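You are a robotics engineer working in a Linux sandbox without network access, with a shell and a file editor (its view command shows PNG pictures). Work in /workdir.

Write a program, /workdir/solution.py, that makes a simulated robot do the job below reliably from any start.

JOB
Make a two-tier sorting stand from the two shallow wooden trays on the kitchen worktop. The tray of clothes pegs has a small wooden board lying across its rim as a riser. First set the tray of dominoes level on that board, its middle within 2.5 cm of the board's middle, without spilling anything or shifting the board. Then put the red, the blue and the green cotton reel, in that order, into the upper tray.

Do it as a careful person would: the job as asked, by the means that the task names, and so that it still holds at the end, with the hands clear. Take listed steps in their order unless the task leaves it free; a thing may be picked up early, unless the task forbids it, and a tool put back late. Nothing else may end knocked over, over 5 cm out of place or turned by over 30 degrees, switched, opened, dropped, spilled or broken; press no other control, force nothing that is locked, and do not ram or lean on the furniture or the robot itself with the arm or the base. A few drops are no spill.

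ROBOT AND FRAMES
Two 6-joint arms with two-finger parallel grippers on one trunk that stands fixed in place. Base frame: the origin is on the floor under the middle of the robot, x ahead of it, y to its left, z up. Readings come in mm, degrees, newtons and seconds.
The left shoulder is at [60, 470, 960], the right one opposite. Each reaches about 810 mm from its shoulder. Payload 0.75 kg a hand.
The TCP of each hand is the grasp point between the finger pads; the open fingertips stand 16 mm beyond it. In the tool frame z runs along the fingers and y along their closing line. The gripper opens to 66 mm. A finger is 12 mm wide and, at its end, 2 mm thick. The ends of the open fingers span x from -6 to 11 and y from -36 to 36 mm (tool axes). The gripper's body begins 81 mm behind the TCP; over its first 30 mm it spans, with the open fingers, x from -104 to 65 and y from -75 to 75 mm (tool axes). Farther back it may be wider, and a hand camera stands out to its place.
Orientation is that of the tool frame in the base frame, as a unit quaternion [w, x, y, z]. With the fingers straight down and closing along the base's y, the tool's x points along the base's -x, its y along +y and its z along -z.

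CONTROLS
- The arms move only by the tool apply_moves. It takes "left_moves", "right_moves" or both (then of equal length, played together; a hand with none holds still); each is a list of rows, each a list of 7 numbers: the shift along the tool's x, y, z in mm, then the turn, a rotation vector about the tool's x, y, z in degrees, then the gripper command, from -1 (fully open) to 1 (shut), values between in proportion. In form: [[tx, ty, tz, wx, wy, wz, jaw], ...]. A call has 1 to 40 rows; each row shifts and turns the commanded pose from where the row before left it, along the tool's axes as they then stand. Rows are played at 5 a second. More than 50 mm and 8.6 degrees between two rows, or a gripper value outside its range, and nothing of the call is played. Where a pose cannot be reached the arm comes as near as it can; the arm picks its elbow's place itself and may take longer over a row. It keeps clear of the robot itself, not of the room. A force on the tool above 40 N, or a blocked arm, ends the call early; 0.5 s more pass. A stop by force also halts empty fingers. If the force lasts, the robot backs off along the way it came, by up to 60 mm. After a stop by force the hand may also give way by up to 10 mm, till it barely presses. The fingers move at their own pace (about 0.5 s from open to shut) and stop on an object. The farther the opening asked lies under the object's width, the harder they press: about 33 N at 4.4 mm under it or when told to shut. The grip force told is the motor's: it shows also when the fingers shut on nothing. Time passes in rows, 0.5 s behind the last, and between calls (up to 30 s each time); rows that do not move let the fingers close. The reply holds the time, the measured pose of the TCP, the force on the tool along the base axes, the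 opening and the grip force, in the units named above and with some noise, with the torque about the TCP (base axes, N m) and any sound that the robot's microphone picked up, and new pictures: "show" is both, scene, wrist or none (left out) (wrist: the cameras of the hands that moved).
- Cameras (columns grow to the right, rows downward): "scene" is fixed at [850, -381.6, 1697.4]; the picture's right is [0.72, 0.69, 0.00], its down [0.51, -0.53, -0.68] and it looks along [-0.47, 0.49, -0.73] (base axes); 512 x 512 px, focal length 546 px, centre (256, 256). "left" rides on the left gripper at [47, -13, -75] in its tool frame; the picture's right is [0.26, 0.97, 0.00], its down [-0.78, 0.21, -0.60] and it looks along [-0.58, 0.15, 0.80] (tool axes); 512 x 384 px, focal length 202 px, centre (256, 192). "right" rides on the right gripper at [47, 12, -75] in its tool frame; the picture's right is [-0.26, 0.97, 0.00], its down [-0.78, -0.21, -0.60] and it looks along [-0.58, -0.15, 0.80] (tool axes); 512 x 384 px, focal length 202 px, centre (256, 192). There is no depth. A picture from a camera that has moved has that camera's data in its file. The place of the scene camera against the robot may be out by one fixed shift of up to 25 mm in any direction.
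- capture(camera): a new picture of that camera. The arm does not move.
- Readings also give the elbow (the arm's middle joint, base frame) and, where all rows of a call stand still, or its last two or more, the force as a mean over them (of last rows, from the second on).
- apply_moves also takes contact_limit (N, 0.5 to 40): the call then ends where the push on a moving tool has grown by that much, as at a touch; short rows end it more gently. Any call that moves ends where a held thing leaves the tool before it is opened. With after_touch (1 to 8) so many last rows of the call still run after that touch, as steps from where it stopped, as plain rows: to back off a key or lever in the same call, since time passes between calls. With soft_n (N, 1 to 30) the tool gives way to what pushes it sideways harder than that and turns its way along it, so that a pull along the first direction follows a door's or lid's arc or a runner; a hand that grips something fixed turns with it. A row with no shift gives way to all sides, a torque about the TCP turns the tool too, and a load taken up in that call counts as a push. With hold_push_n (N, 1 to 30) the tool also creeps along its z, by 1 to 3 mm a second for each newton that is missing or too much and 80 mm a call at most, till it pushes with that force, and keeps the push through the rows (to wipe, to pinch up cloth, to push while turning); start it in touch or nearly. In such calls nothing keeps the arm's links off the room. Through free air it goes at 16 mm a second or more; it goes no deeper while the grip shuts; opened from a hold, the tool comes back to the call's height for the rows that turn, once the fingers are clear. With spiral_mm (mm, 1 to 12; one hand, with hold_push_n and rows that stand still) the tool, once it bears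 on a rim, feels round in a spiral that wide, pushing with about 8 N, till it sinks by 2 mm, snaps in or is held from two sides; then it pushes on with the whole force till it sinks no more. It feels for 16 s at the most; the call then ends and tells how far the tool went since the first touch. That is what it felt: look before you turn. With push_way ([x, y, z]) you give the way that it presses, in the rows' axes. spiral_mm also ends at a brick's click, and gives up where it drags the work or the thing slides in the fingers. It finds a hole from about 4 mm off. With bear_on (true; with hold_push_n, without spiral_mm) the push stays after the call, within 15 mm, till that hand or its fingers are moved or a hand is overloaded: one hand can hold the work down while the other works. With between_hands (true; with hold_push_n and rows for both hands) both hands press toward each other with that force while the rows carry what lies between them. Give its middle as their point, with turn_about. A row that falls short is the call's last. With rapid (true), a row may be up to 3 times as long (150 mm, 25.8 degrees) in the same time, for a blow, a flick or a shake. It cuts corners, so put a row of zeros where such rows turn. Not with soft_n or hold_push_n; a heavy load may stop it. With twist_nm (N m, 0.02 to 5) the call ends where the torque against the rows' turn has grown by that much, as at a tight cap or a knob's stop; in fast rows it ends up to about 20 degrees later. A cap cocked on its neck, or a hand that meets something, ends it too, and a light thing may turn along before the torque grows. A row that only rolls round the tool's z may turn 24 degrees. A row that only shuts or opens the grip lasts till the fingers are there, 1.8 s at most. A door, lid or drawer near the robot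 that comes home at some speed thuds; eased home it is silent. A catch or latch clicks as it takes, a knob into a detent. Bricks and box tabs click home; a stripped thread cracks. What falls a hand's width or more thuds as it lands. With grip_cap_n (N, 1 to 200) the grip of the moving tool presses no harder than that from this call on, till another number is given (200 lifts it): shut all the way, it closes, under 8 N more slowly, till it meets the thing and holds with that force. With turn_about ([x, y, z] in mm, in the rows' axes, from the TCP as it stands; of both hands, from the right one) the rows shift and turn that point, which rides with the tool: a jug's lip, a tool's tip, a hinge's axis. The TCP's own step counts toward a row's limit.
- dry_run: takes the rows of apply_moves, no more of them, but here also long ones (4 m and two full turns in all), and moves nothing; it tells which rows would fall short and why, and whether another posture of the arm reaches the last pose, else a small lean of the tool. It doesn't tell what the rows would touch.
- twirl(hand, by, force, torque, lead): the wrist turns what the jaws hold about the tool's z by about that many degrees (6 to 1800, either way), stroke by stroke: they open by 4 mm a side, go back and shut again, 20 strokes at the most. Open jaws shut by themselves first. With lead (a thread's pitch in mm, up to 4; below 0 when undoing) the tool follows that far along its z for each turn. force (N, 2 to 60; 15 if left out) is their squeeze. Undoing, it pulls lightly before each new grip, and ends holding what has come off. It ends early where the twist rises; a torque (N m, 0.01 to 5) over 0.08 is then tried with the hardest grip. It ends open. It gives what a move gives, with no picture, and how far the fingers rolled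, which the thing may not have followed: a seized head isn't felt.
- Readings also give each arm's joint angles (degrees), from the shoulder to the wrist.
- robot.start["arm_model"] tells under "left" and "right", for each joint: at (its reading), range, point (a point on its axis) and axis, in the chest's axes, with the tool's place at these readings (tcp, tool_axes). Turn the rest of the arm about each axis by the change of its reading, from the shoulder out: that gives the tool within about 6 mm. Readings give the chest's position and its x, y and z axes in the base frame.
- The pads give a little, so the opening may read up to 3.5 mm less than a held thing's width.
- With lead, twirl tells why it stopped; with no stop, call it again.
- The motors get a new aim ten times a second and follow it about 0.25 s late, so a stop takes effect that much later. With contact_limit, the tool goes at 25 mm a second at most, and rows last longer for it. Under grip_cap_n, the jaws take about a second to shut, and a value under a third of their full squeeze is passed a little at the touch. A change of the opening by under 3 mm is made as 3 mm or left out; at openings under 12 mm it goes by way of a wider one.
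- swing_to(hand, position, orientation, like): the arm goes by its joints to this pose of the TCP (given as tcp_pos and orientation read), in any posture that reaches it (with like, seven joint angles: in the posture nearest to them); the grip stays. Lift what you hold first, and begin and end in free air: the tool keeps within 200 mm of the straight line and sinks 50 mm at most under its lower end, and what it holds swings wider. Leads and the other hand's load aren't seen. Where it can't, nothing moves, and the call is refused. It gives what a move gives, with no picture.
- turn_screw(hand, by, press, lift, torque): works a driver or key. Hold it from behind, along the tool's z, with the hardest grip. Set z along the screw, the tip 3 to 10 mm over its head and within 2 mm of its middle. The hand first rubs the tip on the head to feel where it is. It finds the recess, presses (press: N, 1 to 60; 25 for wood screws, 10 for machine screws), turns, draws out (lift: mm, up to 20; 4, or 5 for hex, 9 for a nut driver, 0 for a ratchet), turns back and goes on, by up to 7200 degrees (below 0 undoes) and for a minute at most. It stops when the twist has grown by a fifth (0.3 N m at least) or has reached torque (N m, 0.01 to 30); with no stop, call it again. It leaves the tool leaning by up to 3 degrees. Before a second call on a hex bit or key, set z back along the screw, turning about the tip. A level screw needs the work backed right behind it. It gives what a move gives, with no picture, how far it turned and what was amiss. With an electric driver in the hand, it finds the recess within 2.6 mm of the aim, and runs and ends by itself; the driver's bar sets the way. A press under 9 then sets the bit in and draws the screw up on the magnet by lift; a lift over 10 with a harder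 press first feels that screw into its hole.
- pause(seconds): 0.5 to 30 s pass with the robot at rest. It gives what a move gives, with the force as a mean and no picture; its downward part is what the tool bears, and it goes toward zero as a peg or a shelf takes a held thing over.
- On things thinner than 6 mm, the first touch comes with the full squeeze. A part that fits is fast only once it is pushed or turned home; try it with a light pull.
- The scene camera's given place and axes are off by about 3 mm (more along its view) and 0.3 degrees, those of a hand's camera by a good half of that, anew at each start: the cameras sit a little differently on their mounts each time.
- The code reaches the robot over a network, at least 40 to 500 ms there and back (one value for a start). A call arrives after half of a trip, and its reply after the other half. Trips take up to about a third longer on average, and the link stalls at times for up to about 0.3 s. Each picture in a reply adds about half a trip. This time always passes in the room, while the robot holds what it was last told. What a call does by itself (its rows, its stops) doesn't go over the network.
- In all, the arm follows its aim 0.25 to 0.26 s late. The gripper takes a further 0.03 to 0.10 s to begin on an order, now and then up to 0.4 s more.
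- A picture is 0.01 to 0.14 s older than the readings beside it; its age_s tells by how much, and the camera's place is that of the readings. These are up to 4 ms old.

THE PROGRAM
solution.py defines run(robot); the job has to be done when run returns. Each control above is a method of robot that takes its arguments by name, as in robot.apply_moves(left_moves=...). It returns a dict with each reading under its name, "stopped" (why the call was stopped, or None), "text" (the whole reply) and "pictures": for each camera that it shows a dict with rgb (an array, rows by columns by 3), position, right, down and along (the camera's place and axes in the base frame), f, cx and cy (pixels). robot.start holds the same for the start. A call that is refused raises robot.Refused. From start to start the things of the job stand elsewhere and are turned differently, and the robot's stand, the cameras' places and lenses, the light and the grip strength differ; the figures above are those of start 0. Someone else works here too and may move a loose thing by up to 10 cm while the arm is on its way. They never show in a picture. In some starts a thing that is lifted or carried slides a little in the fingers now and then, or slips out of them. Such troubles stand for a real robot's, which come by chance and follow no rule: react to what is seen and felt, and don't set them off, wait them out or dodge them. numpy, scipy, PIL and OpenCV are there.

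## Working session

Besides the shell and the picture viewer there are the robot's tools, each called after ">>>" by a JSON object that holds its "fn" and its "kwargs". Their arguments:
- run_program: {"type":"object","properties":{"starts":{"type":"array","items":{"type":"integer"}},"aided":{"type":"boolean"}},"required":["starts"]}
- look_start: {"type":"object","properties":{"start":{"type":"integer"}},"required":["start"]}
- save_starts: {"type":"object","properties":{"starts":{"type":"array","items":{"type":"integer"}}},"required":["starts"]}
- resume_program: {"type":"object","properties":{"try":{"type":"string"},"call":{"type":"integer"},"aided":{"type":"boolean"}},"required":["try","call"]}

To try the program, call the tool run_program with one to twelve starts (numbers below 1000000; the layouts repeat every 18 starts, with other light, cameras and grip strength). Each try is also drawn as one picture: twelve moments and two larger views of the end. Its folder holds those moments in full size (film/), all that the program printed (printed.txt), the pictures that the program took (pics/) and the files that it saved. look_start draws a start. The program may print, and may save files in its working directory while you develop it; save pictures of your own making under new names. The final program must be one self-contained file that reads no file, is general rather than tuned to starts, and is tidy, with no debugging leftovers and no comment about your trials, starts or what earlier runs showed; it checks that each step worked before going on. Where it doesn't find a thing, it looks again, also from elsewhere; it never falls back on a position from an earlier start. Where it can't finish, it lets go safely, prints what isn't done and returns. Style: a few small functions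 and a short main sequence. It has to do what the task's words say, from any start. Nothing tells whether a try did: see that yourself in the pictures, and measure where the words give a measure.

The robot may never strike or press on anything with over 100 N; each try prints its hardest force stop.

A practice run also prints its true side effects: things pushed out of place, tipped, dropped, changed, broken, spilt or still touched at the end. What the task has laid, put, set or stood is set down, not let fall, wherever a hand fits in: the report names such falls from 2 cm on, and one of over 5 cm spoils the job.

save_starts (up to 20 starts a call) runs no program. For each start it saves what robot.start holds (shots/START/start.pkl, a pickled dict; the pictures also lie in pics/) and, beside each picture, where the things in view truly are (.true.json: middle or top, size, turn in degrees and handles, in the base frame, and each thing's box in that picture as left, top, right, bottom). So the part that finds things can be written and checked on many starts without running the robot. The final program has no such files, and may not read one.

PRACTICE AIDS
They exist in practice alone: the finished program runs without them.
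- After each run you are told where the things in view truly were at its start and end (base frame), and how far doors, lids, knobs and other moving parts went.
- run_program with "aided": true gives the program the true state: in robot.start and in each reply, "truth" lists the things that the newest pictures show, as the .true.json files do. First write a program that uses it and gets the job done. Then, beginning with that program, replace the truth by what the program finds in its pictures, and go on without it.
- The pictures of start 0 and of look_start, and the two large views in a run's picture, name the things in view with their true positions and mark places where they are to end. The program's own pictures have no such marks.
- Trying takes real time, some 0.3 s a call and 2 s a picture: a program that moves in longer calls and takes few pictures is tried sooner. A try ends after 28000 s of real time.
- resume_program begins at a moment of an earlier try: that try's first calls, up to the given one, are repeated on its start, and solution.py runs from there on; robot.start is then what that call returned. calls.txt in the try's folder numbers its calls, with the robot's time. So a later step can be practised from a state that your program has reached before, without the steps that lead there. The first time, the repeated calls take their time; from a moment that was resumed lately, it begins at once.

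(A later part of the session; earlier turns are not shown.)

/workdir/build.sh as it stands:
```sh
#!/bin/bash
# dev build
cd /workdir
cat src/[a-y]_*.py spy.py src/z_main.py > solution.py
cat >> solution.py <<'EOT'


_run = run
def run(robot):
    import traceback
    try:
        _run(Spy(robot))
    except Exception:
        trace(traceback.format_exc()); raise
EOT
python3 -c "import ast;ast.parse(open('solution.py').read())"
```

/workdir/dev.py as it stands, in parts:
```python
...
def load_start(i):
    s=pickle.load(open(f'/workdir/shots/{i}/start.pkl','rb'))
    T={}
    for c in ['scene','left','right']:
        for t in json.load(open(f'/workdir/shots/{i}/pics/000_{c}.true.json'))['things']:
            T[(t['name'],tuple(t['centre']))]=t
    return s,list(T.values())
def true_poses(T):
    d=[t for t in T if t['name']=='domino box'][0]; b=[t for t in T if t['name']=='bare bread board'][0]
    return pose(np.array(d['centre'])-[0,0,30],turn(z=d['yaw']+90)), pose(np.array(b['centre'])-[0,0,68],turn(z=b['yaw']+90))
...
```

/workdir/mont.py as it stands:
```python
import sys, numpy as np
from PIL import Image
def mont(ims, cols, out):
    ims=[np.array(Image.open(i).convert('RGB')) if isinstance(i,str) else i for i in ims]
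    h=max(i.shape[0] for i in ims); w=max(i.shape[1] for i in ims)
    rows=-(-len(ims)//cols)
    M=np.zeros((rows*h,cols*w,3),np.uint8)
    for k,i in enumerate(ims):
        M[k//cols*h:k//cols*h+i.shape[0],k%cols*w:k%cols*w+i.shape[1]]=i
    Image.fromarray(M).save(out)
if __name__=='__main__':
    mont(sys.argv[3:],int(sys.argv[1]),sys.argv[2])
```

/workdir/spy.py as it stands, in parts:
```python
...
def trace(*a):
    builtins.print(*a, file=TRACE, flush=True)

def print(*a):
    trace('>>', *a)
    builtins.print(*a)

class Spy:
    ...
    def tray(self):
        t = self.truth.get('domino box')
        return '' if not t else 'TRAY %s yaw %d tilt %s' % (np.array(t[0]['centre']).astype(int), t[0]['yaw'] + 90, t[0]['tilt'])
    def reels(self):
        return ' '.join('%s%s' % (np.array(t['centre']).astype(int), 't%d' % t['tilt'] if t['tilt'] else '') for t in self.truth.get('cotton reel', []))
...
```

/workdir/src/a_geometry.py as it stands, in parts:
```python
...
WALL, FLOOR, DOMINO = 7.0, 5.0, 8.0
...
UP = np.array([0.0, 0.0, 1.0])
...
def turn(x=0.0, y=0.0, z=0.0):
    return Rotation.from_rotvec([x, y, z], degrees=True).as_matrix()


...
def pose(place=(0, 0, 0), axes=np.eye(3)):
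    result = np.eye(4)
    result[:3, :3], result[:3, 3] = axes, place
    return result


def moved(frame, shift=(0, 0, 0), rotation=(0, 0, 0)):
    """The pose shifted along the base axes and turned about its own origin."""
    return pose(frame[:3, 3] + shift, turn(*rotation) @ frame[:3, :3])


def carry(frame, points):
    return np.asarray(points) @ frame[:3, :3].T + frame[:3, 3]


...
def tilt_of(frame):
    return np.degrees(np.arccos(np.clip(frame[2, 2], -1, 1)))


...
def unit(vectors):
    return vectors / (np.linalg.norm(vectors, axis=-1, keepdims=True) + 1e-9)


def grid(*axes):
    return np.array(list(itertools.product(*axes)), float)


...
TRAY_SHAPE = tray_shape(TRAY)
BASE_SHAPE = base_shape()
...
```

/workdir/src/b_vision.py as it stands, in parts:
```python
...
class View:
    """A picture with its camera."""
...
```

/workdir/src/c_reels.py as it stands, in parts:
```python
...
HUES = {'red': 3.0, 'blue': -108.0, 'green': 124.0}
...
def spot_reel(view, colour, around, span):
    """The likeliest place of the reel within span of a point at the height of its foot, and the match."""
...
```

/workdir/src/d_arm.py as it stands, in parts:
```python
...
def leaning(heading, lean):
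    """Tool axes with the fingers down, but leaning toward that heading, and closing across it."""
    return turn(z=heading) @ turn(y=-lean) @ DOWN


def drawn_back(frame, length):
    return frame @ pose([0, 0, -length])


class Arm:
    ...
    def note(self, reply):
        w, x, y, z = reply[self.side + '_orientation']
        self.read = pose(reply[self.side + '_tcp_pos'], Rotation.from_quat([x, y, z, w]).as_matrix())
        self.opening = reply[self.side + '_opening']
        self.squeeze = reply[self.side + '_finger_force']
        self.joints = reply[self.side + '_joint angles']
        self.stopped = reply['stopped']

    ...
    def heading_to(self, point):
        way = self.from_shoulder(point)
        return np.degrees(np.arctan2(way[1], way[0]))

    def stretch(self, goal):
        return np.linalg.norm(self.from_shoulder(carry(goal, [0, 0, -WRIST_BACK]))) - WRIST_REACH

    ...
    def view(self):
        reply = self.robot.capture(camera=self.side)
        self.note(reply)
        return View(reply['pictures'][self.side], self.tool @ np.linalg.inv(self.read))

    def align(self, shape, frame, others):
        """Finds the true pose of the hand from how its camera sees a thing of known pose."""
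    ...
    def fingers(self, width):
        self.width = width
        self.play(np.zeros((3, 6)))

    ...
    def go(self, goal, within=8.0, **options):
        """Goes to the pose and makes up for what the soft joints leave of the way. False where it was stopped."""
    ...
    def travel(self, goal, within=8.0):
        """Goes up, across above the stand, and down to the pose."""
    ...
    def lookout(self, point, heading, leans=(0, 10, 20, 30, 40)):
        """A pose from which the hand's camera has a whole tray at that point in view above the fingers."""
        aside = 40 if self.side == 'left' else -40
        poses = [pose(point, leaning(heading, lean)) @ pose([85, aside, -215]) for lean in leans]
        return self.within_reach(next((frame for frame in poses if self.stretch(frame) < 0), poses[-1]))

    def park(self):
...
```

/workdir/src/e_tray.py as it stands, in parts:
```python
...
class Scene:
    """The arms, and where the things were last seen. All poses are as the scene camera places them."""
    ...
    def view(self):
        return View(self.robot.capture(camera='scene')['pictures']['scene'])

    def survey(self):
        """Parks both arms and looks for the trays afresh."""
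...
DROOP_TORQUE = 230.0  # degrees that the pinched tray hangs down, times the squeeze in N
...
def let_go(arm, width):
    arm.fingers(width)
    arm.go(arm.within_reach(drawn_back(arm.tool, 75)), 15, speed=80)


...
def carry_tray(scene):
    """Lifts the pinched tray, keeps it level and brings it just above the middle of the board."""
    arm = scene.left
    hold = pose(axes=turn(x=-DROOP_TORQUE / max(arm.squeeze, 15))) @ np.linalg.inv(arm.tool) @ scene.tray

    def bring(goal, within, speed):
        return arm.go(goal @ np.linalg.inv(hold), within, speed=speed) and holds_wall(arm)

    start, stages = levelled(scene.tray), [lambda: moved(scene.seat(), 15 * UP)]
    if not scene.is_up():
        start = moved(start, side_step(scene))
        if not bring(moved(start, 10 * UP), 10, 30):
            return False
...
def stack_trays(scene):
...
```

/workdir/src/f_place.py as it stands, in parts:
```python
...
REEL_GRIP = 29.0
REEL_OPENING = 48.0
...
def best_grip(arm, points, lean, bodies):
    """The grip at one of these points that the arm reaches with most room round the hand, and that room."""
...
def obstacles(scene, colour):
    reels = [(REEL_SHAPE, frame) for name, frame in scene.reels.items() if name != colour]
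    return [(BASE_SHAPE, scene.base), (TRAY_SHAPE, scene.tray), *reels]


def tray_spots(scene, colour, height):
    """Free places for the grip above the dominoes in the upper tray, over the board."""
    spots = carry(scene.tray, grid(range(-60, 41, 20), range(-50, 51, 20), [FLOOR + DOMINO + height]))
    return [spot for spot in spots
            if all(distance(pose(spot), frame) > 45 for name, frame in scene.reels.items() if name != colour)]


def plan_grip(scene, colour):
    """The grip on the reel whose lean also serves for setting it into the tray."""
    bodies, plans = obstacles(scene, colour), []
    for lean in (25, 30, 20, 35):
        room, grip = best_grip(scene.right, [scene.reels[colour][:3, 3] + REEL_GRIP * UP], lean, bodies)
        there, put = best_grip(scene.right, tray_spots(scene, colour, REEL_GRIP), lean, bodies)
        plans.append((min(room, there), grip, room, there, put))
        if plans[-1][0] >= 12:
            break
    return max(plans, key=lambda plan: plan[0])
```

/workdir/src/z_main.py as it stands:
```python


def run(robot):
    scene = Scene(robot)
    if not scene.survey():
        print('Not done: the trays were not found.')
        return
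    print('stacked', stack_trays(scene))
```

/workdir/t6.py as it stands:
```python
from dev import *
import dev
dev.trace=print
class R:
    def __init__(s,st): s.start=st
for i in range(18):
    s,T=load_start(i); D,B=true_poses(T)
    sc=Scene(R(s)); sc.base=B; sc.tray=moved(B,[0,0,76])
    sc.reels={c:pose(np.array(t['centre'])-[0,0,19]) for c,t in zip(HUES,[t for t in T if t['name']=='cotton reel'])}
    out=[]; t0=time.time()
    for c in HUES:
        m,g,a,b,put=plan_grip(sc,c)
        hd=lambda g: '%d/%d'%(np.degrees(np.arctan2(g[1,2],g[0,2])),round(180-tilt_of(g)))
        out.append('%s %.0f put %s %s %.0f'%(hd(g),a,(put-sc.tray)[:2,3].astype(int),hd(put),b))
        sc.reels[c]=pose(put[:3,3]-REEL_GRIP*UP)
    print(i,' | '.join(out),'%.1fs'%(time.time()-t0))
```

```bash
cd /workdir && python3 - <<'EOF'
p='/workdir/src/e_tray.py'
s=open(p).read()
s=s.replace("""    hold = pose(axes=turn(x=-DROOP_TORQUE / max(arm.squeeze, 15))) @ np.linalg.inv(arm.tool) @ scene.tray
""","""    droop = unit(np.cross(UP, (scene.tray - arm.tool)[:3, 3])) * DROOP_TORQUE / max(arm.squeeze, 15)
    hold = np.linalg.inv(moved(arm.tool, rotation=-droop)) @ scene.tray
""")
open(p,'w').write(s)
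EOF
./build.sh
```

```text
(no output)
```

>>> {"fn": "run_program", "kwargs": {"starts": [3,0,11], "aided": true}}

```text
start 3: the program crashed; ended at 8 s after 6 calls; force stops 0; side effects: none; picture: runs/006_start3/film.png
truly, at the start (base frame, mm): domino box middle [356.0, 290.0, 935.0], turned -90.0 degrees; bare bread board middle [370.0, -30.0, 973.0], turned -90.0 degrees; cotton reel middle [421.0, -305.0, 924.0], turned 73.0 degrees; cotton reel middle [408.0, -217.0, 924.0], turned 57.0 degrees; cotton reel middle [340.0, -236.0, 924.0], turned 65.0 degrees; clothes peg middle [264.0, 12.0, 916.0], turned -95.0 degrees; clothes peg middle [292.0, 12.0, 916.0], turned -85.0 degrees; clothes peg middle [319.0, 13.0, 916.0], turned -96.0 degrees; clothes peg middle [290.0, -75.0, 916.0], turned -86.0 degrees; clothes peg middle [319.0, -75.0, 916.0], turned -94.0 degrees; clothes peg middle [264.0, -73.0, 916.0], turned -86.0 degrees; 0-4 domino middle [265.0, 235.0, 914.0], turned -90.0 degrees; 1-4 domino middle [299.0, 234.0, 914.0], turned -90.0 degrees; 2-5 domino middle [335.0, 233.0, 914.0], turned -90.0 degrees; peg box middle [370.0, -30.0, 935.0], turned -90.0 degrees; 4-4 domino middle [371.0, 234.0, 914.0], turned -90.0 degrees
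truly, at the end (base frame, mm): domino box middle [356.0, 290.0, 935.0], turned -90.0 degrees; bare bread board middle [370.0, -30.0, 973.0], turned -90.0 degrees; cotton reel middle [421.0, -305.0, 924.0], turned 73.0 degrees; cotton reel middle [408.0, -217.0, 924.0], turned 57.0 degrees; cotton reel middle [340.0, -236.0, 924.0], turned 65.0 degrees; 0-0 domino middle [265.0, 345.0, 914.0], turned -90.0 degrees; 0-6 domino middle [301.0, 346.0, 914.0], turned -90.0 degrees; 0-2 domino middle [265.0, 291.0, 914.0], turned -90.0 degrees; 1-2 domino middle [301.0, 290.0, 914.0], turned -90.0 degrees; 1-6 domino middle [336.0, 346.0, 914.0], turned -90.0 degrees; 2-3 domino middle [336.0, 289.0, 914.0], turned -90.0 degrees; 3-3 domino middle [371.0, 345.0, 914.0], turned -90.0 degrees; 0-4 domino middle [265.0, 235.0, 914.0], turned -90.0 degrees; 3-5 domino middle [373.0, 290.0, 914.0], turned -90.0 degrees; 1-4 domino middle [299.0, 234.0, 914.0], turned -90.0 degrees; 2-5 domino middle [335.0, 233.0, 914.0], turned -90.0 degrees
Traceback (most recent call last):
  File "solution.py", line 773, in run
    _run(Spy(robot))
    ~~~~^^^^^^^^^^^^
  File "solution.py", line 766, in run
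    print('stacked', stack_trays(scene))
                     ~~~~~~~~~~~^^^^^^^
  File "solution.py", line 631, in stack_trays
    if take_tray(scene, 90):
       ~~~~~~~~~^^^^^^^^^^^
  File "solution.py", line 525, in take_tray
    if not (scene.follow() and arm.align(TRAY_SHAPE, scene.tray, [(BASE_SHAPE, scene.base)])):
                               ~~~~~~~~~^^^^^^^^^^^^^^^^^^^^^^^^^^^^^^^^^^^^^^^^^^^^^^^^^^^^
  File "solution.py", line 370, in align
    view, tcp = self.view(), self.tool[:3, 3]
                ~~~~~~~~~^^
  File "solution.py", line 365, in view
    self.note(reply)
    ~~~~~~~~~^^^^^^^
  File "solution.py", line 336, in note
    w, x, y, z = reply[self.side + '_orientation']
                 ~~~~~^^^^^^^^^^^^^^^^^^^^^^^^^^^^
KeyError: 'left_orientation'

start 0: the program crashed; ended at 9 s after 6 calls; force stops 0; side effects: none; picture: runs/006_start0/film.png
truly, at the start (base frame, mm): domino box middle [542.0, 239.0, 935.0], turned -90.0 degrees; bare bread board middle [520.0, 20.0, 973.0], turned -90.0 degrees; cotton reel middle [558.0, -225.0, 924.0], turned -59.0 degrees; cotton reel middle [467.0, -213.0, 924.0], turned 51.0 degrees; cotton reel middle [623.0, -176.0, 924.0], turned -45.0 degrees; clothes peg middle [414.0, -23.0, 916.0], turned -86.0 degrees; clothes peg middle [440.0, -25.0, 916.0], turned -86.0 degrees; clothes peg middle [469.0, -25.0, 916.0], turned -94.0 degrees; clothes peg middle [414.0, 62.0, 916.0], turned -95.0 degrees; clothes peg middle [500.0, -22.0, 916.0], turned -93.0 degrees; clothes peg middle [469.0, 63.0, 916.0], turned -96.0 degrees; peg box middle [520.0, 20.0, 935.0], turned -90.0 degrees; clothes peg middle [497.0, 65.0, 916.0], turned -96.0 degrees; clothes peg middle [580.0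, -22.0, 916.0], turned -94.0 degrees; 0-4 domino middle [451.0, 184.0, 914.0], turned -90.0 degrees; clothes peg middle [612.0, -21.0, 916.0], turned -88.0 degrees
truly, at the end (base frame, mm): domino box middle [542.0, 239.0, 935.0], turned -90.0 degrees; bare bread board middle [520.0, 20.0, 973.0], turned -90.0 degrees; cotton reel middle [558.0, -225.0, 924.0], turned -59.0 degrees; cotton reel middle [467.0, -213.0, 924.0], turned 51.0 degrees; cotton reel middle [623.0, -176.0, 924.0], turned -45.0 degrees; 0-0 domino middle [451.0, 294.0, 914.0], turned -90.0 degrees; 0-6 domino middle [487.0, 295.0, 914.0], turned -90.0 degrees; 0-2 domino middle [451.0, 240.0, 914.0], turned -90.0 degrees; 1-2 domino middle [487.0, 239.0, 914.0], turned -90.0 degrees; 1-6 domino middle [522.0, 295.0, 914.0], turned -90.0 degrees; 2-3 domino middle [522.0, 238.0, 914.0], turned -90.0 degrees; 3-3 domino middle [557.0, 294.0, 914.0], turned -90.0 degrees; 0-4 domino middle [451.0, 184.0, 914.0], turned -90.0 degrees; 1-4 domino middle [485.0, 183.0, 914.0], turned -90.0 degrees; 3-5 domino middle [559.0, 239.0, 914.0], turned -90.0 degrees; 2-5 domino middle [521.0, 182.0, 914.0], turned -90.0 degrees
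Traceback (most recent call last):
  File "solution.py", line 773, in run
    _run(Spy(robot))
    ~~~~^^^^^^^^^^^^
  File "solution.py", line 766, in run
    print('stacked', stack_trays(scene))
                     ~~~~~~~~~~~^^^^^^^
  File "solution.py", line 631, in stack_trays
    if take_tray(scene, 90):
       ~~~~~~~~~^^^^^^^^^^^
  File "solution.py", line 525, in take_tray
    if not (scene.follow() and arm.align(TRAY_SHAPE, scene.tray, [(BASE_SHAPE, scene.base)])):
                               ~~~~~~~~~^^^^^^^^^^^^^^^^^^^^^^^^^^^^^^^^^^^^^^^^^^^^^^^^^^^^
  File "solution.py", line 370, in align
    view, tcp = self.view(), self.tool[:3, 3]
                ~~~~~~~~~^^
  File "solution.py", line 365, in view
    self.note(reply)
    ~~~~~~~~~^^^^^^^
  File "solution.py", line 336, in note
    w, x, y, z = reply[self.side + '_orientation']
                 ~~~~~^^^^^^^^^^^^^^^^^^^^^^^^^^^^
KeyError: 'left_orientation'

start 11: the program crashed; ended at 9 s after 6 calls; force stops 0; side effects: none; picture: runs/006_start11/film.png
truly, at the start (base frame, mm): domino box middle [511.0, 268.0, 935.0], turned -90.0 degrees; bare bread board middle [420.0, 20.0, 973.0], turned -90.0 degrees; cotton reel middle [417.0, -125.0, 924.0], turned 70.0 degrees; cotton reel middle [452.0, -311.0, 924.0], turned -40.0 degrees; cotton reel middle [430.0, -249.0, 924.0], turned 112.0 degrees; clothes peg middle [314.0, -23.0, 916.0], turned -86.0 degrees; clothes peg middle [340.0, -25.0, 916.0], turned -86.0 degrees; clothes peg middle [369.0, -25.0, 916.0], turned -94.0 degrees; clothes peg middle [314.0, 62.0, 916.0], turned -95.0 degrees; clothes peg middle [342.0, 62.0, 916.0], turned -85.0 degrees; peg box middle [420.0, 20.0, 935.0], turned -90.0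 degrees; clothes peg middle [453.0, -20.0, 916.0], turned -93.0 degrees; clothes peg middle [369.0, 63.0, 916.0], turned -96.0 degrees; clothes peg middle [480.0, -21.0, 916.0], turned -94.0 degrees; clothes peg middle [453.0, 65.0, 916.0], turned -92.0 degrees; clothes peg middle [512.0, -21.0, 916.0], turned -88.0 degrees
truly, at the end (base frame, mm): domino box middle [511.0, 268.0, 935.0], turned -90.0 degrees; bare bread board middle [420.0, 20.0, 973.0], turned -90.0 degrees; cotton reel middle [417.0, -125.0, 924.0], turned 70.0 degrees; cotton reel middle [452.0, -311.0, 924.0], turned -40.0 degrees; cotton reel middle [430.0, -249.0, 924.0], turned 112.0 degrees; 0-0 domino middle [420.0, 323.0, 914.0], turned -90.0 degrees; 0-2 domino middle [420.0, 269.0, 914.0], turned -90.0 degrees; 0-6 domino middle [456.0, 324.0, 914.0], turned -90.0 degrees; 1-2 domino middle [456.0, 268.0, 914.0], turned -90.0 degrees; 1-6 domino middle [490.0, 324.0, 914.0], turned -90.0 degrees; 0-4 domino middle [420.0, 213.0, 914.0], turned -90.0 degrees; 2-3 domino middle [491.0, 267.0, 914.0], turned -90.0 degrees; 1-4 domino middle [454.0, 212.0, 914.0], turned -90.0 degrees; 3-3 domino middle [526.0, 323.0, 914.0], turned -90.0 degrees; 2-5 domino middle [490.0, 211.0, 914.0], turned -90.0 degrees; 3-5 domino middle [527.0, 268.0, 914.0], turned -90.0 degrees
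Traceback (most recent call last):
  File "solution.py", line 773, in run
    _run(Spy(robot))
    ~~~~^^^^^^^^^^^^
  File "solution.py", line 766, in run
    print('stacked', stack_trays(scene))
                     ~~~~~~~~~~~^^^^^^^
  File "solution.py", line 629, in stack_trays
    draw_forward(scene)
    ~~~~~~~~~~~~^^^^^^^
  File "solution.py", line 560, in draw_forward
    if take_tray(scene, 180):
       ~~~~~~~~~^^^^^^^^^^^^
  File "solution.py", line 525, in take_tray
    if not (scene.follow() and arm.align(TRAY_SHAPE, scene.tray, [(BASE_SHAPE, scene.base)])):
                               ~~~~~~~~~^^^^^^^^^^^^^^^^^^^^^^^^^^^^^^^^^^^^^^^^^^^^^^^^^^^^
  File "solution.py", line 370, in align
    view, tcp = self.view(), self.tool[:3, 3]
                ~~~~~~~~~^^
  File "solution.py", line 365, in view
    self.note(reply)
    ~~~~~~~~~^^^^^^^
  File "solution.py", line 336, in note
    w, x, y, z = reply[self.side + '_orientation']
                 ~~~~~^^^^^^^^^^^^^^^^^^^^^^^^^^^^
KeyError: 'left_orientation'
```

```bash
cd /workdir && python3 - <<'EOF'
p='/workdir/src/d_arm.py'
s=open(p).read()
s=s.replace("""        reply = self.robot.capture(camera=self.side)
        self.note(reply)
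        return View(reply['pictures'][self.side], self.tool @ np.linalg.inv(self.read))
""","""        return View(self.robot.capture(camera=self.side)['pictures'][self.side], self.tool @ np.linalg.inv(self.read))
""")
open(p,'w').write(s)
EOF
sed -i 's/trace(traceback.format_exc()); raise/trace(traceback.format_exc()); print("CRASH")/' build.sh; ./build.sh
```

```text
(no output)
```

>>> {"fn": "run_program", "kwargs": {"starts": [3,11], "aided": true}}

```text
start 3: the program ran to its end; ended at 45 s after 32 calls; force stops 0; side effects: none; picture: runs/007_start3/film.png
truly, at the start (base frame, mm): domino box middle [356.0, 290.0, 935.0], turned -90.0 degrees; bare bread board middle [370.0, -30.0, 973.0], turned -90.0 degrees; cotton reel middle [421.0, -305.0, 924.0], turned 73.0 degrees; cotton reel middle [408.0, -217.0, 924.0], turned 57.0 degrees; cotton reel middle [340.0, -236.0, 924.0], turned 65.0 degrees; clothes peg middle [264.0, 12.0, 916.0], turned -95.0 degrees; clothes peg middle [292.0, 12.0, 916.0], turned -85.0 degrees; clothes peg middle [319.0, 13.0, 916.0], turned -96.0 degrees; clothes peg middle [290.0, -75.0, 916.0], turned -86.0 degrees; clothes peg middle [319.0, -75.0, 916.0], turned -94.0 degrees; clothes peg middle [264.0, -73.0, 916.0], turned -86.0 degrees; 0-4 domino middle [265.0, 235.0, 914.0], turned -90.0 degrees; 1-4 domino middle [299.0, 234.0, 914.0], turned -90.0 degrees; 2-5 domino middle [335.0, 233.0, 914.0], turned -90.0 degrees; peg box middle [370.0, -30.0, 935.0], turned -90.0 degrees; 4-4 domino middle [371.0, 234.0, 914.0], turned -90.0 degrees
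truly, at the end (base frame, mm): domino box middle [370.0, -30.0, 1011.0], turned -91.0 degrees; bare bread board middle [370.0, -30.0, 973.0], turned -90.0 degrees; cotton reel middle [421.0, -305.0, 924.0], turned 73.0 degrees; cotton reel middle [408.0, -217.0, 924.0], turned 57.0 degrees; cotton reel middle [340.0, -236.0, 924.0], turned 65.0 degrees; water jug middle [587.0, 404.0, 985.0], turned -10.0 degrees; mug middle [571.0, -424.0, 948.0], turned -170.0 degrees; teaspoon middle [560.0, -300.0, 909.0], turned -170.0 degrees; batter jug middle [578.0, 672.0, 965.0], turned 20.0 degrees; 1-4 domino middle [313.0, -86.0, 990.0], turned -91.0 degrees; 0-4 domino middle [278.0, -84.0, 990.0], turned -91.0 degrees; 2-5 domino middle [348.0, -88.0, 990.0], turned -91.0 degrees; 4-4 domino middle [384.0, -88.0, 990.0], turned -91.0 degrees; kitchen scale tare button middle [564.0, -235.0, 924.0], slid to -0.0 (shut 0.0, open 2.0); 0-0 domino middle [421.0, -89.0, 990.0], turned -91.0 degrees
truly, parts that move: kitchen scale tare button slides from 0 (shut) to 2 (open) mm: -0 at the start, -0 to -0 on the way, -0 at the end
stacked True

start 11: the program ran to its end; ended at 76 s after 50 calls; force stops 0; side effects: none; picture: runs/007_start11/film.png
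truly, at the start (base frame, mm): domino box middle [511.0, 268.0, 935.0], turned -90.0 degrees; bare bread board middle [420.0, 20.0, 973.0], turned -90.0 degrees; cotton reel middle [417.0, -125.0, 924.0], turned 70.0 degrees; cotton reel middle [452.0, -311.0, 924.0], turned -40.0 degrees; cotton reel middle [430.0, -249.0, 924.0], turned 112.0 degrees; clothes peg middle [314.0, -23.0, 916.0], turned -86.0 degrees; clothes peg middle [340.0, -25.0, 916.0], turned -86.0 degrees; clothes peg middle [369.0, -25.0, 916.0], turned -94.0 degrees; clothes peg middle [314.0, 62.0, 916.0], turned -95.0 degrees; clothes peg middle [342.0, 62.0, 916.0], turned -85.0 degrees; peg box middle [420.0, 20.0, 935.0], turned -90.0 degrees; clothes peg middle [453.0, -20.0, 916.0], turned -93.0 degrees; clothes peg middle [369.0, 63.0, 916.0], turned -96.0 degrees; clothes peg middle [480.0, -21.0, 916.0], turned -94.0 degrees; clothes peg middle [453.0, 65.0, 916.0], turned -92.0 degrees; clothes peg middle [512.0, -21.0, 916.0], turned -88.0 degrees
truly, at the end (base frame, mm): domino box middle [417.0, 21.0, 1011.0], turned -90.0 degrees; bare bread board middle [420.0, 20.0, 973.0], turned -90.0 degrees; cotton reel middle [417.0, -125.0, 924.0], turned 70.0 degrees; cotton reel middle [452.0, -311.0, 924.0], turned -40.0 degrees; cotton reel middle [430.0, -249.0, 924.0], turned 112.0 degrees; water jug middle [636.0, 454.0, 985.0], turned -10.0 degrees; mug middle [621.0, -373.0, 948.0], turned -170.0 degrees; 0-0 domino middle [327.0, 77.0, 990.0], turned -91.0 degrees; 0-6 domino middle [363.0, 78.0, 990.0], turned -90.0 degrees; 1-6 domino middle [398.0, 78.0, 990.0], turned -91.0 degrees
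stacked True
```

```bash
cd /workdir && cat runs/007_start11/trace.txt | cut -c1-170
```

```text
 #1 2s l [ 286  472 1165] z [ -1   0 -57] F [11  1  8] op 66.1 0  TRAY [511 268 935] yaw 0 tilt 0
 #2 4s r [ 285 -469 1166] z [ -1   0 -57] F [10  0  9] op 66.1 0  [ 417 -125  924] [ 452 -311  924] [ 430 -249  924]
 #3 capture scene 
   fit 0.85 292
   fit 0.94 332
 #4 9s l [ 408  298 1158] z [  0   0 -57] F [-16   9 -16] op 40.0 0  TRAY [511 268 935] yaw 0 tilt 0
 #5 capture scene 
   fit 0.94 332
   fit 0.85 292
follow base [407.1   8.2 914.3] tray [497.8 257.8 914.1] [0.1 0.1 0.1]
 #6 capture left 
align left 0.95 221 1 offset [-13.4  -3.4   8.3] skew [-0.1  1.6 -2. ]
 #7 14s l [ 397  287 1115] z [ -1 -26 -51] F [ 5 -3  3] op 40.0 0  TRAY [511 268 935] yaw 0 tilt 0
 #8 15s l [ 391  291 1009] z [ -1 -26 -51] F [ 8 -3  5] op 40.0 0  TRAY [511 268 935] yaw 0 tilt 0
 #9 16s l [ 393  292 1008] z [  0 -26 -51] F [-2  0  3] op 40.0 0  TRAY [511 268 935] yaw 0 tilt 0
 #10 capture scene 
   fit 0.89 315
   fit 0.86 295
follow base [407.2   8.2 914.4] tray [497.9 257.8 914.3] [0.1 0.1 0.1]
 #11 20s l [397 262 947] z [  1 -26 -51] F [2 1 7] op 40.0 0  TRAY [511 268 935] yaw 0 tilt 0
 #12 21s l [395 260 944] z [  0 -26 -51] F [1 0 5] op 40.0 0  TRAY [511 268 935] yaw 0 tilt 0
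 #13 23s l [394 260 944] z [  0 -26 -51] F [-5  3  4] op 4.9 32  TRAY [510 268 935] yaw 0 tilt 0
 #14 24s l [393 255 944] z [  0 -26 -51] F [-11  10   5] op 4.9 32  TRAY [509 265 935] yaw 1 tilt 0
 #15 26s l [311 244 944] z [  0 -26 -51] F [17 -4  8] op 4.9 32  TRAY [427 254 935] yaw 0 tilt 0
 #16 27s l [302 248 944] z [  0 -26 -51] F [15 -9  4] op 4.9 32  TRAY [418 255 935] yaw -1 tilt 0
 #17 29s l [298 249 941] z [ -1 -26 -51] F [ 8 -5  0] op 39.8 0  TRAY [418 255 935] yaw -1 tilt 0
 #18 30s l [ 294  283 1002] z [ -2 -25 -51] F [  0  -2 -10] op 39.8 0  TRAY [418 255 935] yaw -1 tilt 0
 #19 32s l [ 299  282 1116] z [ -1 -26 -51] F [-2  0 -9] op 39.8 0  TRAY [418 255 935] yaw -1 tilt 0
 #20 36s l [ 332  289 1159] z [  2   2 -57] F [-11   8 -13] op 39.8 0  TRAY [418 255 935] yaw -1 tilt 0
 #21 capture scene 
   fit 0.93 303
   fit 0.87 296
follow base [407.2   8.3 914.5] tray [404.1 244.4 914.4] [ 0.1  0.1 -0.7]
 #22 capture left 
align left 0.93 196 1 offset [-12.8  -3.4   8.9] skew [-0.6  1.5 -2.1]
 #23 38s l [ 383  340 1111] z [ 24   0 -52] F [12 -8  8] op 39.8 0  TRAY [418 255 935] yaw -1 tilt 0
 #24 40s l [ 379  347 1010] z [ 26  -1 -51] F [ 6 -4  5] op 39.8 0  TRAY [418 255 935] yaw -1 tilt 0
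 #25 41s l [ 380  347 1009] z [ 26  -1 -51] F [0 0 2] op 39.8 0  TRAY [418 255 935] yaw -1 tilt 0
 #26 capture scene 
   fit 0.93 288
   fit 0.86 295
follow base [407.2   8.3 914.6] tray [404.1 244.3 914.4] [ 0.2  0.1 -0.7]
 #27 45s l [410 345 946] z [ 26  -1 -51] F [ 0 -2  6] op 39.8 0  TRAY [418 255 935] yaw -1 tilt 0
 #28 46s l [410 345 945] z [ 26  -1 -51] F [-4  3  2] op 6.7 32  TRAY [418 253 935] yaw -1 tilt 0
 #29 48s l [412 348 946] z [ 25  -6 -51] F [15 -5  1] op 7.4 32  TRAY [418 253 935] yaw -1 tilt 0
 #30 50s l [404 348 966] z [ 24  -7 -51] F [  3  -2 -17] op 7.6 32  TRAY [415 253 955] yaw 1 tilt 0
 #31 51s l [410 348 978] z [ 26  -7 -51] F [  3  -1 -16] op 7.6 32  TRAY [421 253 967] yaw 1 tilt 1
 #32 capture scene 
   fit 0.91 288
   fit 0.87 299
follow base [407.3   8.2 914.7] tray [407.5 242.9 946.7] [ 0.3 -0.8  1.4]
 #33 53s l [ 416  352 1052] z [ 25  -8 -51] F [  3  -2 -16] op 7.7 32  TRAY [ 424  257 1042] yaw 0 tilt 1
 #34 capture scene 
   fit 0.90 286
   fit 0.88 300
follow base [407.3   8.2 914.8] tray [ 411.3  245.4 1022.9] [-0.7 -0.1 -0.1]
 #35 58s l [ 409  116 1061] z [ 27  -8 -50] F [-11  17 -15] op 7.7 32  TRAY [ 422   24 1050] yaw 1 tilt 3
 #36 59s l [ 411  113 1050] z [ 25  -8 -51] F [-13  16 -14] op 7.7 32  TRAY [ 423   22 1040] yaw 1 tilt 1
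 #37 capture scene 
   fit 0.78 222
   fit 0.88 155
follow base [407.2   7.1 914.8] tray [ 411.8   10.  1021.3] [ 0.9 -0.9  0.8]
 #38 61s l [ 409  112 1037] z [ 24  -8 -51] F [ 2 -3  2] op 7.7 31  TRAY [ 422   20 1027] yaw 1 tilt 1
 #39 62s l [ 407  110 1028] z [ 24  -9 -51] F [ 4 -6  1] op 7.7 32  TRAY [ 419   18 1019] yaw 1 tilt 0
 #40 63s l [ 406  110 1028] z [ 24  -8 -51] F [-2  3 -8] op 7.7 32  TRAY [ 418   19 1018] yaw 1 tilt 0
 #41 capture scene 
   fit 0.77 220
   fit 0.74 119
follow base [407.1   7.  914.9] tray [ 406.9    6.4 1000.2] [-0.1  0.1  0.7]
 #42 66s l [ 406  114 1027] z [ 24  -2 -52] F [-11  16 -11] op 6.8 32  TRAY [ 418   23 1014] yaw 0 tilt 2
 #43 67s l [ 407  112 1022] z [ 24  -1 -52] F [-8 16 -6] op 6.7 32  TRAY [ 418   23 1012] yaw 0 tilt 1
 #44 68s l [ 407  111 1020] z [ 24  -1 -52] F [-6 12 -2] op 6.7 32  TRAY [ 417   21 1011] yaw 0 tilt 0
 #45 70s l [ 405  108 1020] z [ 24  -1 -52] F [-7 11 -2] op 29.7 0  TRAY [ 417   21 1011] yaw 0 tilt 0
 #46 71s l [ 379  104 1072] z [ 24   0 -52] F [ 1  0 -9] op 29.7 0  TRAY [ 417   21 1011] yaw 0 tilt 0
 #47 72s l [ 374  108 1092] z [ 25  -2 -52] F [ 5 -9 -1] op 29.7 0  TRAY [ 417   21 1011] yaw 0 tilt 0
 #48 74s l [ 374  109 1110] z [ 25  -2 -52] F [-3  5 -9] op 29.7 0  TRAY [ 417   21 1011] yaw 0 tilt 0
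 #49 75s l [ 286  469 1165] z [ -1   0 -57] F [11  0  8] op 29.7 0  TRAY [ 417   21 1011] yaw 0 tilt 0
 #50 capture scene 
   fit 0.85 255
   fit 0.71 111
follow base [407.    7.1 914.9] tray [404.7   8.6 991.1] [ 0.   0.  -0.3]
placed 2.826600470017923
>> stacked True
```

View /workdir/runs/007_start11/film.png

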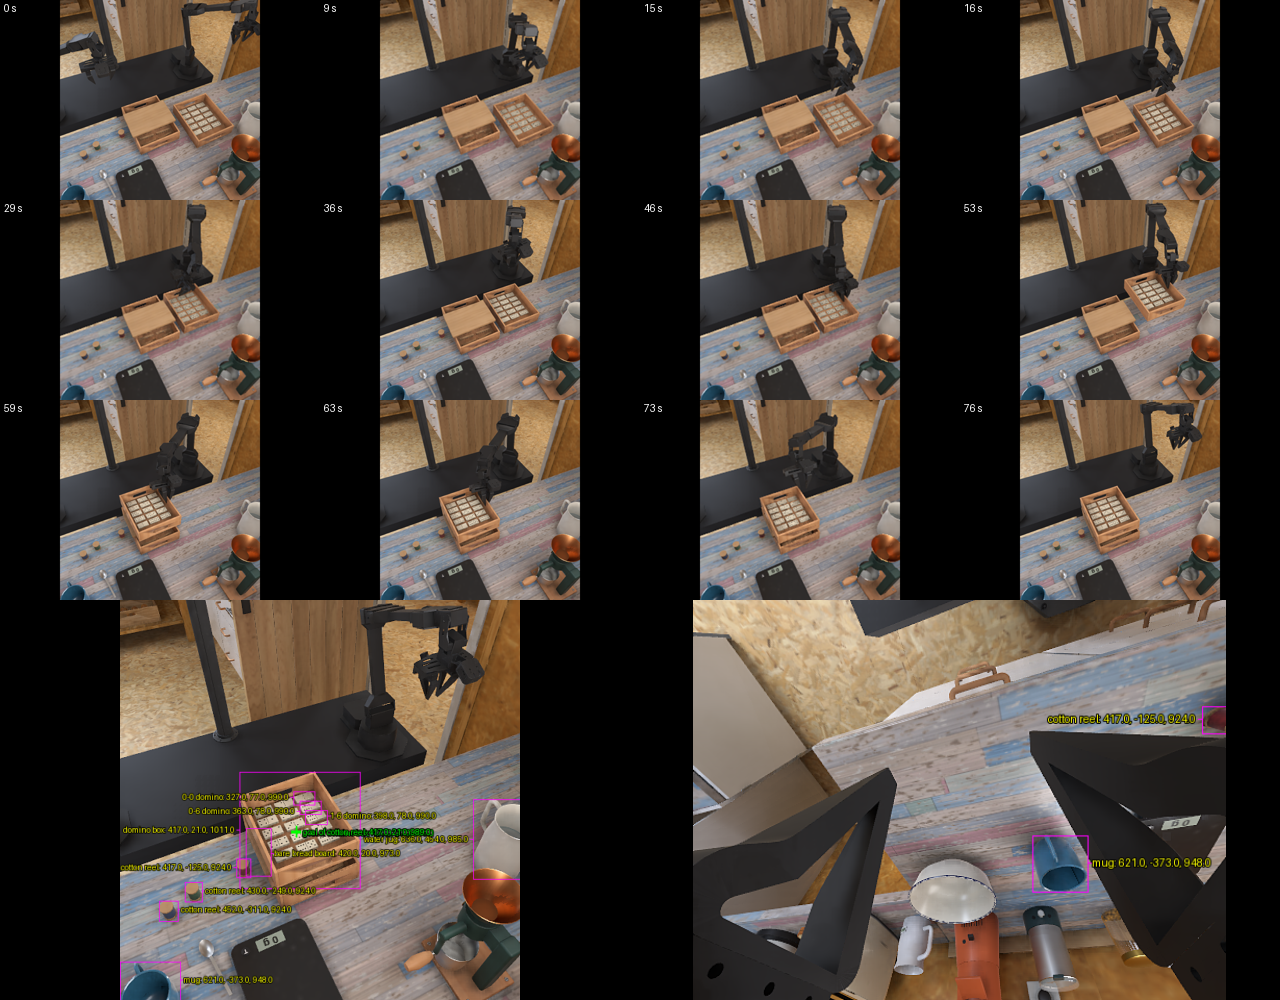

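```bash
cd /workdir && python3 - <<'EOF'
p='/workdir/src/f_place.py'
s=open(p).read()
s=s.replace("grid(range(-60, 41, 20), range(-50, 51, 20), [FLOOR + DOMINO + height])","grid(range(-70, 41, 18), range(-54, 55, 18), [FLOOR + DOMINO + height])")
s=s.replace("for lean in (25, 30, 20, 35):","for lean in (25, 30, 20, 35, 15, 40):")
open(p,'w').write(s)
EOF
python3 t6.py
```

```text
0 26/30 14 put [-34 -18] 47/30 14 | 32/40 14 put [ 20 -36] 73/40 6 | 27/25 14 put [-70 -54] 88/25 4 0.6s
1 35/25 14 put [20 36] 57/25 14 | 24/25 14 put [ 38 -18] 53/25 14 | 37/25 14 put [-52  54] 84/25 14 1.0s
2 36/25 14 put [38 54] 64/25 14 | 25/25 14 put [-34  54] 60/25 14 | 64/25 14 put [38  0] 61/25 14 1.2s
3 24/25 14 put [38 54] 64/25 14 | 36/25 14 put [-34  54] 60/25 14 | 39/25 14 put [38  0] 61/25 14 1.2s
4 63/25 14 put [38 54] 64/25 14 | 22/25 14 put [-34  54] 60/25 14 | 44/25 14 put [38  0] 61/25 14 1.2s
5 19/25 14 put [38 54] 61/25 14 | 71/25 14 put [-34  54] 58/25 14 | 30/25 14 put [38  0] 58/25 14 1.3s
6 26/25 14 put [20 36] 57/25 14 | 69/25 14 put [ 38 -18] 53/25 14 | 54/25 14 put [-52  54] 84/25 14 1.0s
7 50/35 10 put [38 54] 64/35 14 | 35/25 14 put [-34  54] 60/25 14 | 54/25 14 put [38  0] 61/25 14 3.7s
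8 37/25 14 put [20 36] 57/25 14 | 26/25 14 put [ 38 -18] 53/25 14 | 35/25 14 put [-52  54] 84/25 14 0.9s
9 49/30 7 put [38 54] 64/30 14 | 26/25 14 put [-34  54] 60/25 14 | 41/25 14 put [38  0] 61/25 14 3.6s
10 30/25 14 put [38 54] 64/25 14 | 17/25 14 put [-34  54] 60/25 14 | 34/25 14 put [38  0] 61/25 14 1.2s
11 64/25 14 put [20  0] 52/25 14 | 22/25 14 put [-34  36] 58/25 14 | 30/25 14 put [-34 -18] 55/25 14 0.7s
12 59/25 14 put [38 54] 61/25 14 | 20/25 14 put [-34  54] 58/25 14 | 28/25 14 put [38  0] 58/25 14 1.3s
13 41/25 14 put [38 54] 64/25 14 | 18/25 14 put [-34  54] 60/25 14 | 28/25 14 put [38  0] 61/25 14 1.3s
14 21/25 14 put [38 54] 64/25 14 | 0/25 14 put [-34  54] 60/25 14 | 37/25 14 put [38  0] 61/25 14 1.3s
15 64/25 14 put [20  0] 52/25 14 | 25/25 14 put [-34  36] 58/25 14 | 29/25 14 put [-34 -18] 55/25 14 0.7s
16 36/25 14 put [38 54] 64/25 14 | 37/25 14 put [-34  54] 60/25 14 | 24/25 14 put [38  0] 61/25 14 1.2s
17 83/25 14 put [20 36] 57/25 14 | 25/25 14 put [ 38 -18] 53/25 14 | 45/25 14 put [-52  54] 84/25 14 1.0s
```

```bash
cd /workdir && cat > t8.py <<'EOF'
from dev import *
import dev
dev.trace=print
class R:
    def __init__(s,st): s.start=st
s,T=load_start(0); D,B=true_poses(T)
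sc=Scene(R(s)); sc.base=B; sc.tray=moved(B,[0,0,76])
bodies=[(BASE_SHAPE,B),(TRAY_SHAPE,sc.tray)]
for lean in (25,30,35,40,45):
    print('lean',lean)
    for x in range(38,-71,-18):
        print('%4d'%x,' '.join('%4.0f'%best_grip(sc.right,[carry(sc.tray,[x,y,42])],lean,bodies)[0] for y in range(54,-55,-18)))
EOF
python3 t8.py | sed 's/-inf/   ./g'
```

```text
lean 25
  38    .    .    .    .    .    .    .
  20    .    .    .    .    .    .    .
   2    .    .    .    .    .    .    .
 -16    .    .    .    .    .    .   -3
 -34    .    .    .    .    .    7    2
 -52    .    .    .    .    .   10    5
 -70    .    .    .    .    2    5    4
lean 30
  38    .    .    .    .    .    .    .
  20    .    .    .    .    .    .    .
   2    .    .    .    .    .    .   -0
 -16    .    .    .    .    .    7    1
 -34    .    .    .    .   14   13    3
 -52    .    .    .    9   14   14    3
 -70    .    .   -0    2    3    3    3
lean 35
  38    .    .    .    .    .    .   -1
  20    .    .    .    .    .    1   -1
   2    .    .    .    .   13    5   -1
 -16    .    .    .   14   11   10    0
 -34    .    .   10   12   10   13    0
 -52    .    .    7   11   11   13    0
 -70    .   -1    0    0    0    6    0
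lean 40
  38    .    .    .    .    .   -0   -1
  20    .    .    .    .   11    6   -1
   2    .    .    .   14   11    6   -1
 -16    .    .   14   11    2    8   -1
 -34    .    8   14    6    3    8   -1
 -52    2    6    9    6    7    8   -1
 -70   -1   -1    1    0    3    6   -2
lean 45
  38    .    .    .   13    7    3   -1
  20    .    .   14   14   13    3   -1
   2    .   14   14   12    4    3   -1
 -16    .   14   13    4    3    3   -1
 -34    5   14    7    2    3    3   -1
 -52    3    5    2    3    3    3   -1
 -70   -2    1    1    0    3    3   -2
```

```bash
cd /workdir && python3 - <<'EOF'
p='/workdir/src/f_place.py'
s=open(p).read()
i=s.index("def plan_grip")
s=s[:i]+'''def leans_for(arm, point):
    """Leans of the hand, the first of them the least with which it comfortably reaches the point."""
    reaching = [lean for lean in range(25, 41, 5) if arm.stretch(pose(point, leaning(arm.heading_to(point), lean))) < 0]
    return sorted(range(15, 46, 5), key=lambda lean: abs(lean - min(reaching, default=40) - 1))


def plan_grip(scene, colour):
    """The grip on the reel whose lean also serves for setting it into the tray."""
    bodies, plans = obstacles(scene, colour), []
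    for lean in leans_for(scene.right, scene.tray[:3, 3] + 45 * UP):
        room, grip = best_grip(scene.right, [scene.reels[colour][:3, 3] + REEL_GRIP * UP], lean, bodies)
        there, put = best_grip(scene.right, tray_spots(scene, colour, REEL_GRIP), lean, bodies)
        plans.append((min(room, there), grip, room, there, put))
        if plans[-1][0] >= 12:
            break
    return max(plans, key=lambda plan: plan[0])
'''
open(p,'w').write(s)
EOF
python3 t6.py | head -1;  python3 t6.py | sed -n '8p;10p'
```

```text
0 26/40 14 put [2 0] 46/40 14 | 32/35 14 put [-52 -36] 88/35 13 | 27/35 14 put [-52  18] 71/35 7 1.1s
7 50/35 10 put [38 54] 64/35 14 | 35/25 14 put [-34  54] 60/25 14 | 54/25 14 put [38  0] 61/25 14 4.2s
9 49/30 7 put [38 54] 64/30 14 | 26/25 14 put [-34  54] 60/25 14 | 41/25 14 put [38  0] 61/25 14 4.2s
```

```bash
cd /workdir && python3 - <<'EOF'
p='/workdir/src/f_place.py'
s=open(p).read()
s=s.replace("plans.append((min(room, there), grip, room, there, put))","plans.append((min(room, there), grip))")
s=s.replace("""        there, put = best_grip(scene.right, tray_spots(scene, colour, REEL_GRIP), lean, bodies)
""","""        there, _ = best_grip(scene.right, tray_spots(scene, colour, REEL_GRIP), lean, bodies)
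""")
s=s.replace("    return max(plans, key=lambda plan: plan[0])\n","    return max(plans, key=lambda plan: plan[0])[1]\n")
s+='''

def note_reels(scene, view, colours):
    for colour in colours:
        place, score = spot_reel(view, colour, np.array([450.0, -250.0, scene.base[2, 3]]), 260)
        trace('reel', colour, place, '%.2f' % score)
        if score > 0.12:
            scene.reels[colour] = pose(place)


def take_reel(scene, colour):
    arm = scene.right
    arm.width = REEL_OPENING
    for _ in range(4):
        grip = plan_grip(scene, colour)
        arm.travel(drawn_back(grip, 75), 4)
        last = scene.reels[colour][:3, 3]
        place, score = spot_reel(arm.view(), colour, last, 120)
        trace('close', colour, place, place - last, '%.2f' % score)
        if score < 0.1:
            return False
        scene.reels[colour] = pose(place)
        if np.linalg.norm(place - last) < 15:
            break
    grip = moved(grip, place - last)
    arm.go(drawn_back(grip, 35), 2, speed=60)
    place2, score = spot_reel(arm.view(), colour, place, 120)
    trace('closer', colour, place2, place2 - place, '%.2f' % score)
    arm.go(grip, 2.5, speed=40)
    arm.view()
    arm.fingers(0)
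    arm.view()
    return 22 < arm.opening < 42


def put_reel(scene, colour):
    arm = scene.right
    lean = 180 - tilt_of(arm.tool)
    _, put = best_grip(arm, tray_spots(scene, colour, REEL_GRIP), lean, obstacles(scene, colour))
    trace('put', put[:3, 3])
    arm.travel(moved(put, 60 * UP), 4)
    arm.view()
    arm.go(put, 2.5, speed=40)
    let_go(arm, REEL_OPENING)
    place, score = spot_reel(arm.view(), colour, put[:3, 3] - REEL_GRIP * UP, 100)
    trace('in tray', colour, place, place - put[:3, 3], '%.2f' % score)
    scene.reels[colour] = pose(put[:3, 3] - REEL_GRIP * UP)
'''
open(p,'w').write(s)
EOF
cat > src/z_main.py <<'EOF'


def run(robot):
    scene = Scene(robot)
    if not scene.survey():
        print('Not done: the trays were not found.')
        return
    note_reels(scene, scene.view(), HUES)
    print('stacked', stack_trays(scene))
    arm = scene.right
    arm.offset = scene.left.offset
    arm.travel(arm.lookout(scene.tray[:3, 3] + 30 * UP, arm.heading_to(scene.tray[:3, 3])), 15)
    arm.align(TRAY_SHAPE, scene.tray, [(BASE_SHAPE, scene.base)])
    for colour in HUES:
        if take_reel(scene, colour):
            put_reel(scene, colour)
        else:
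            let_go(arm, REEL_OPENING)
    arm.park()
    scene.view()
EOF
./build.sh
```

```text
(no output)
```

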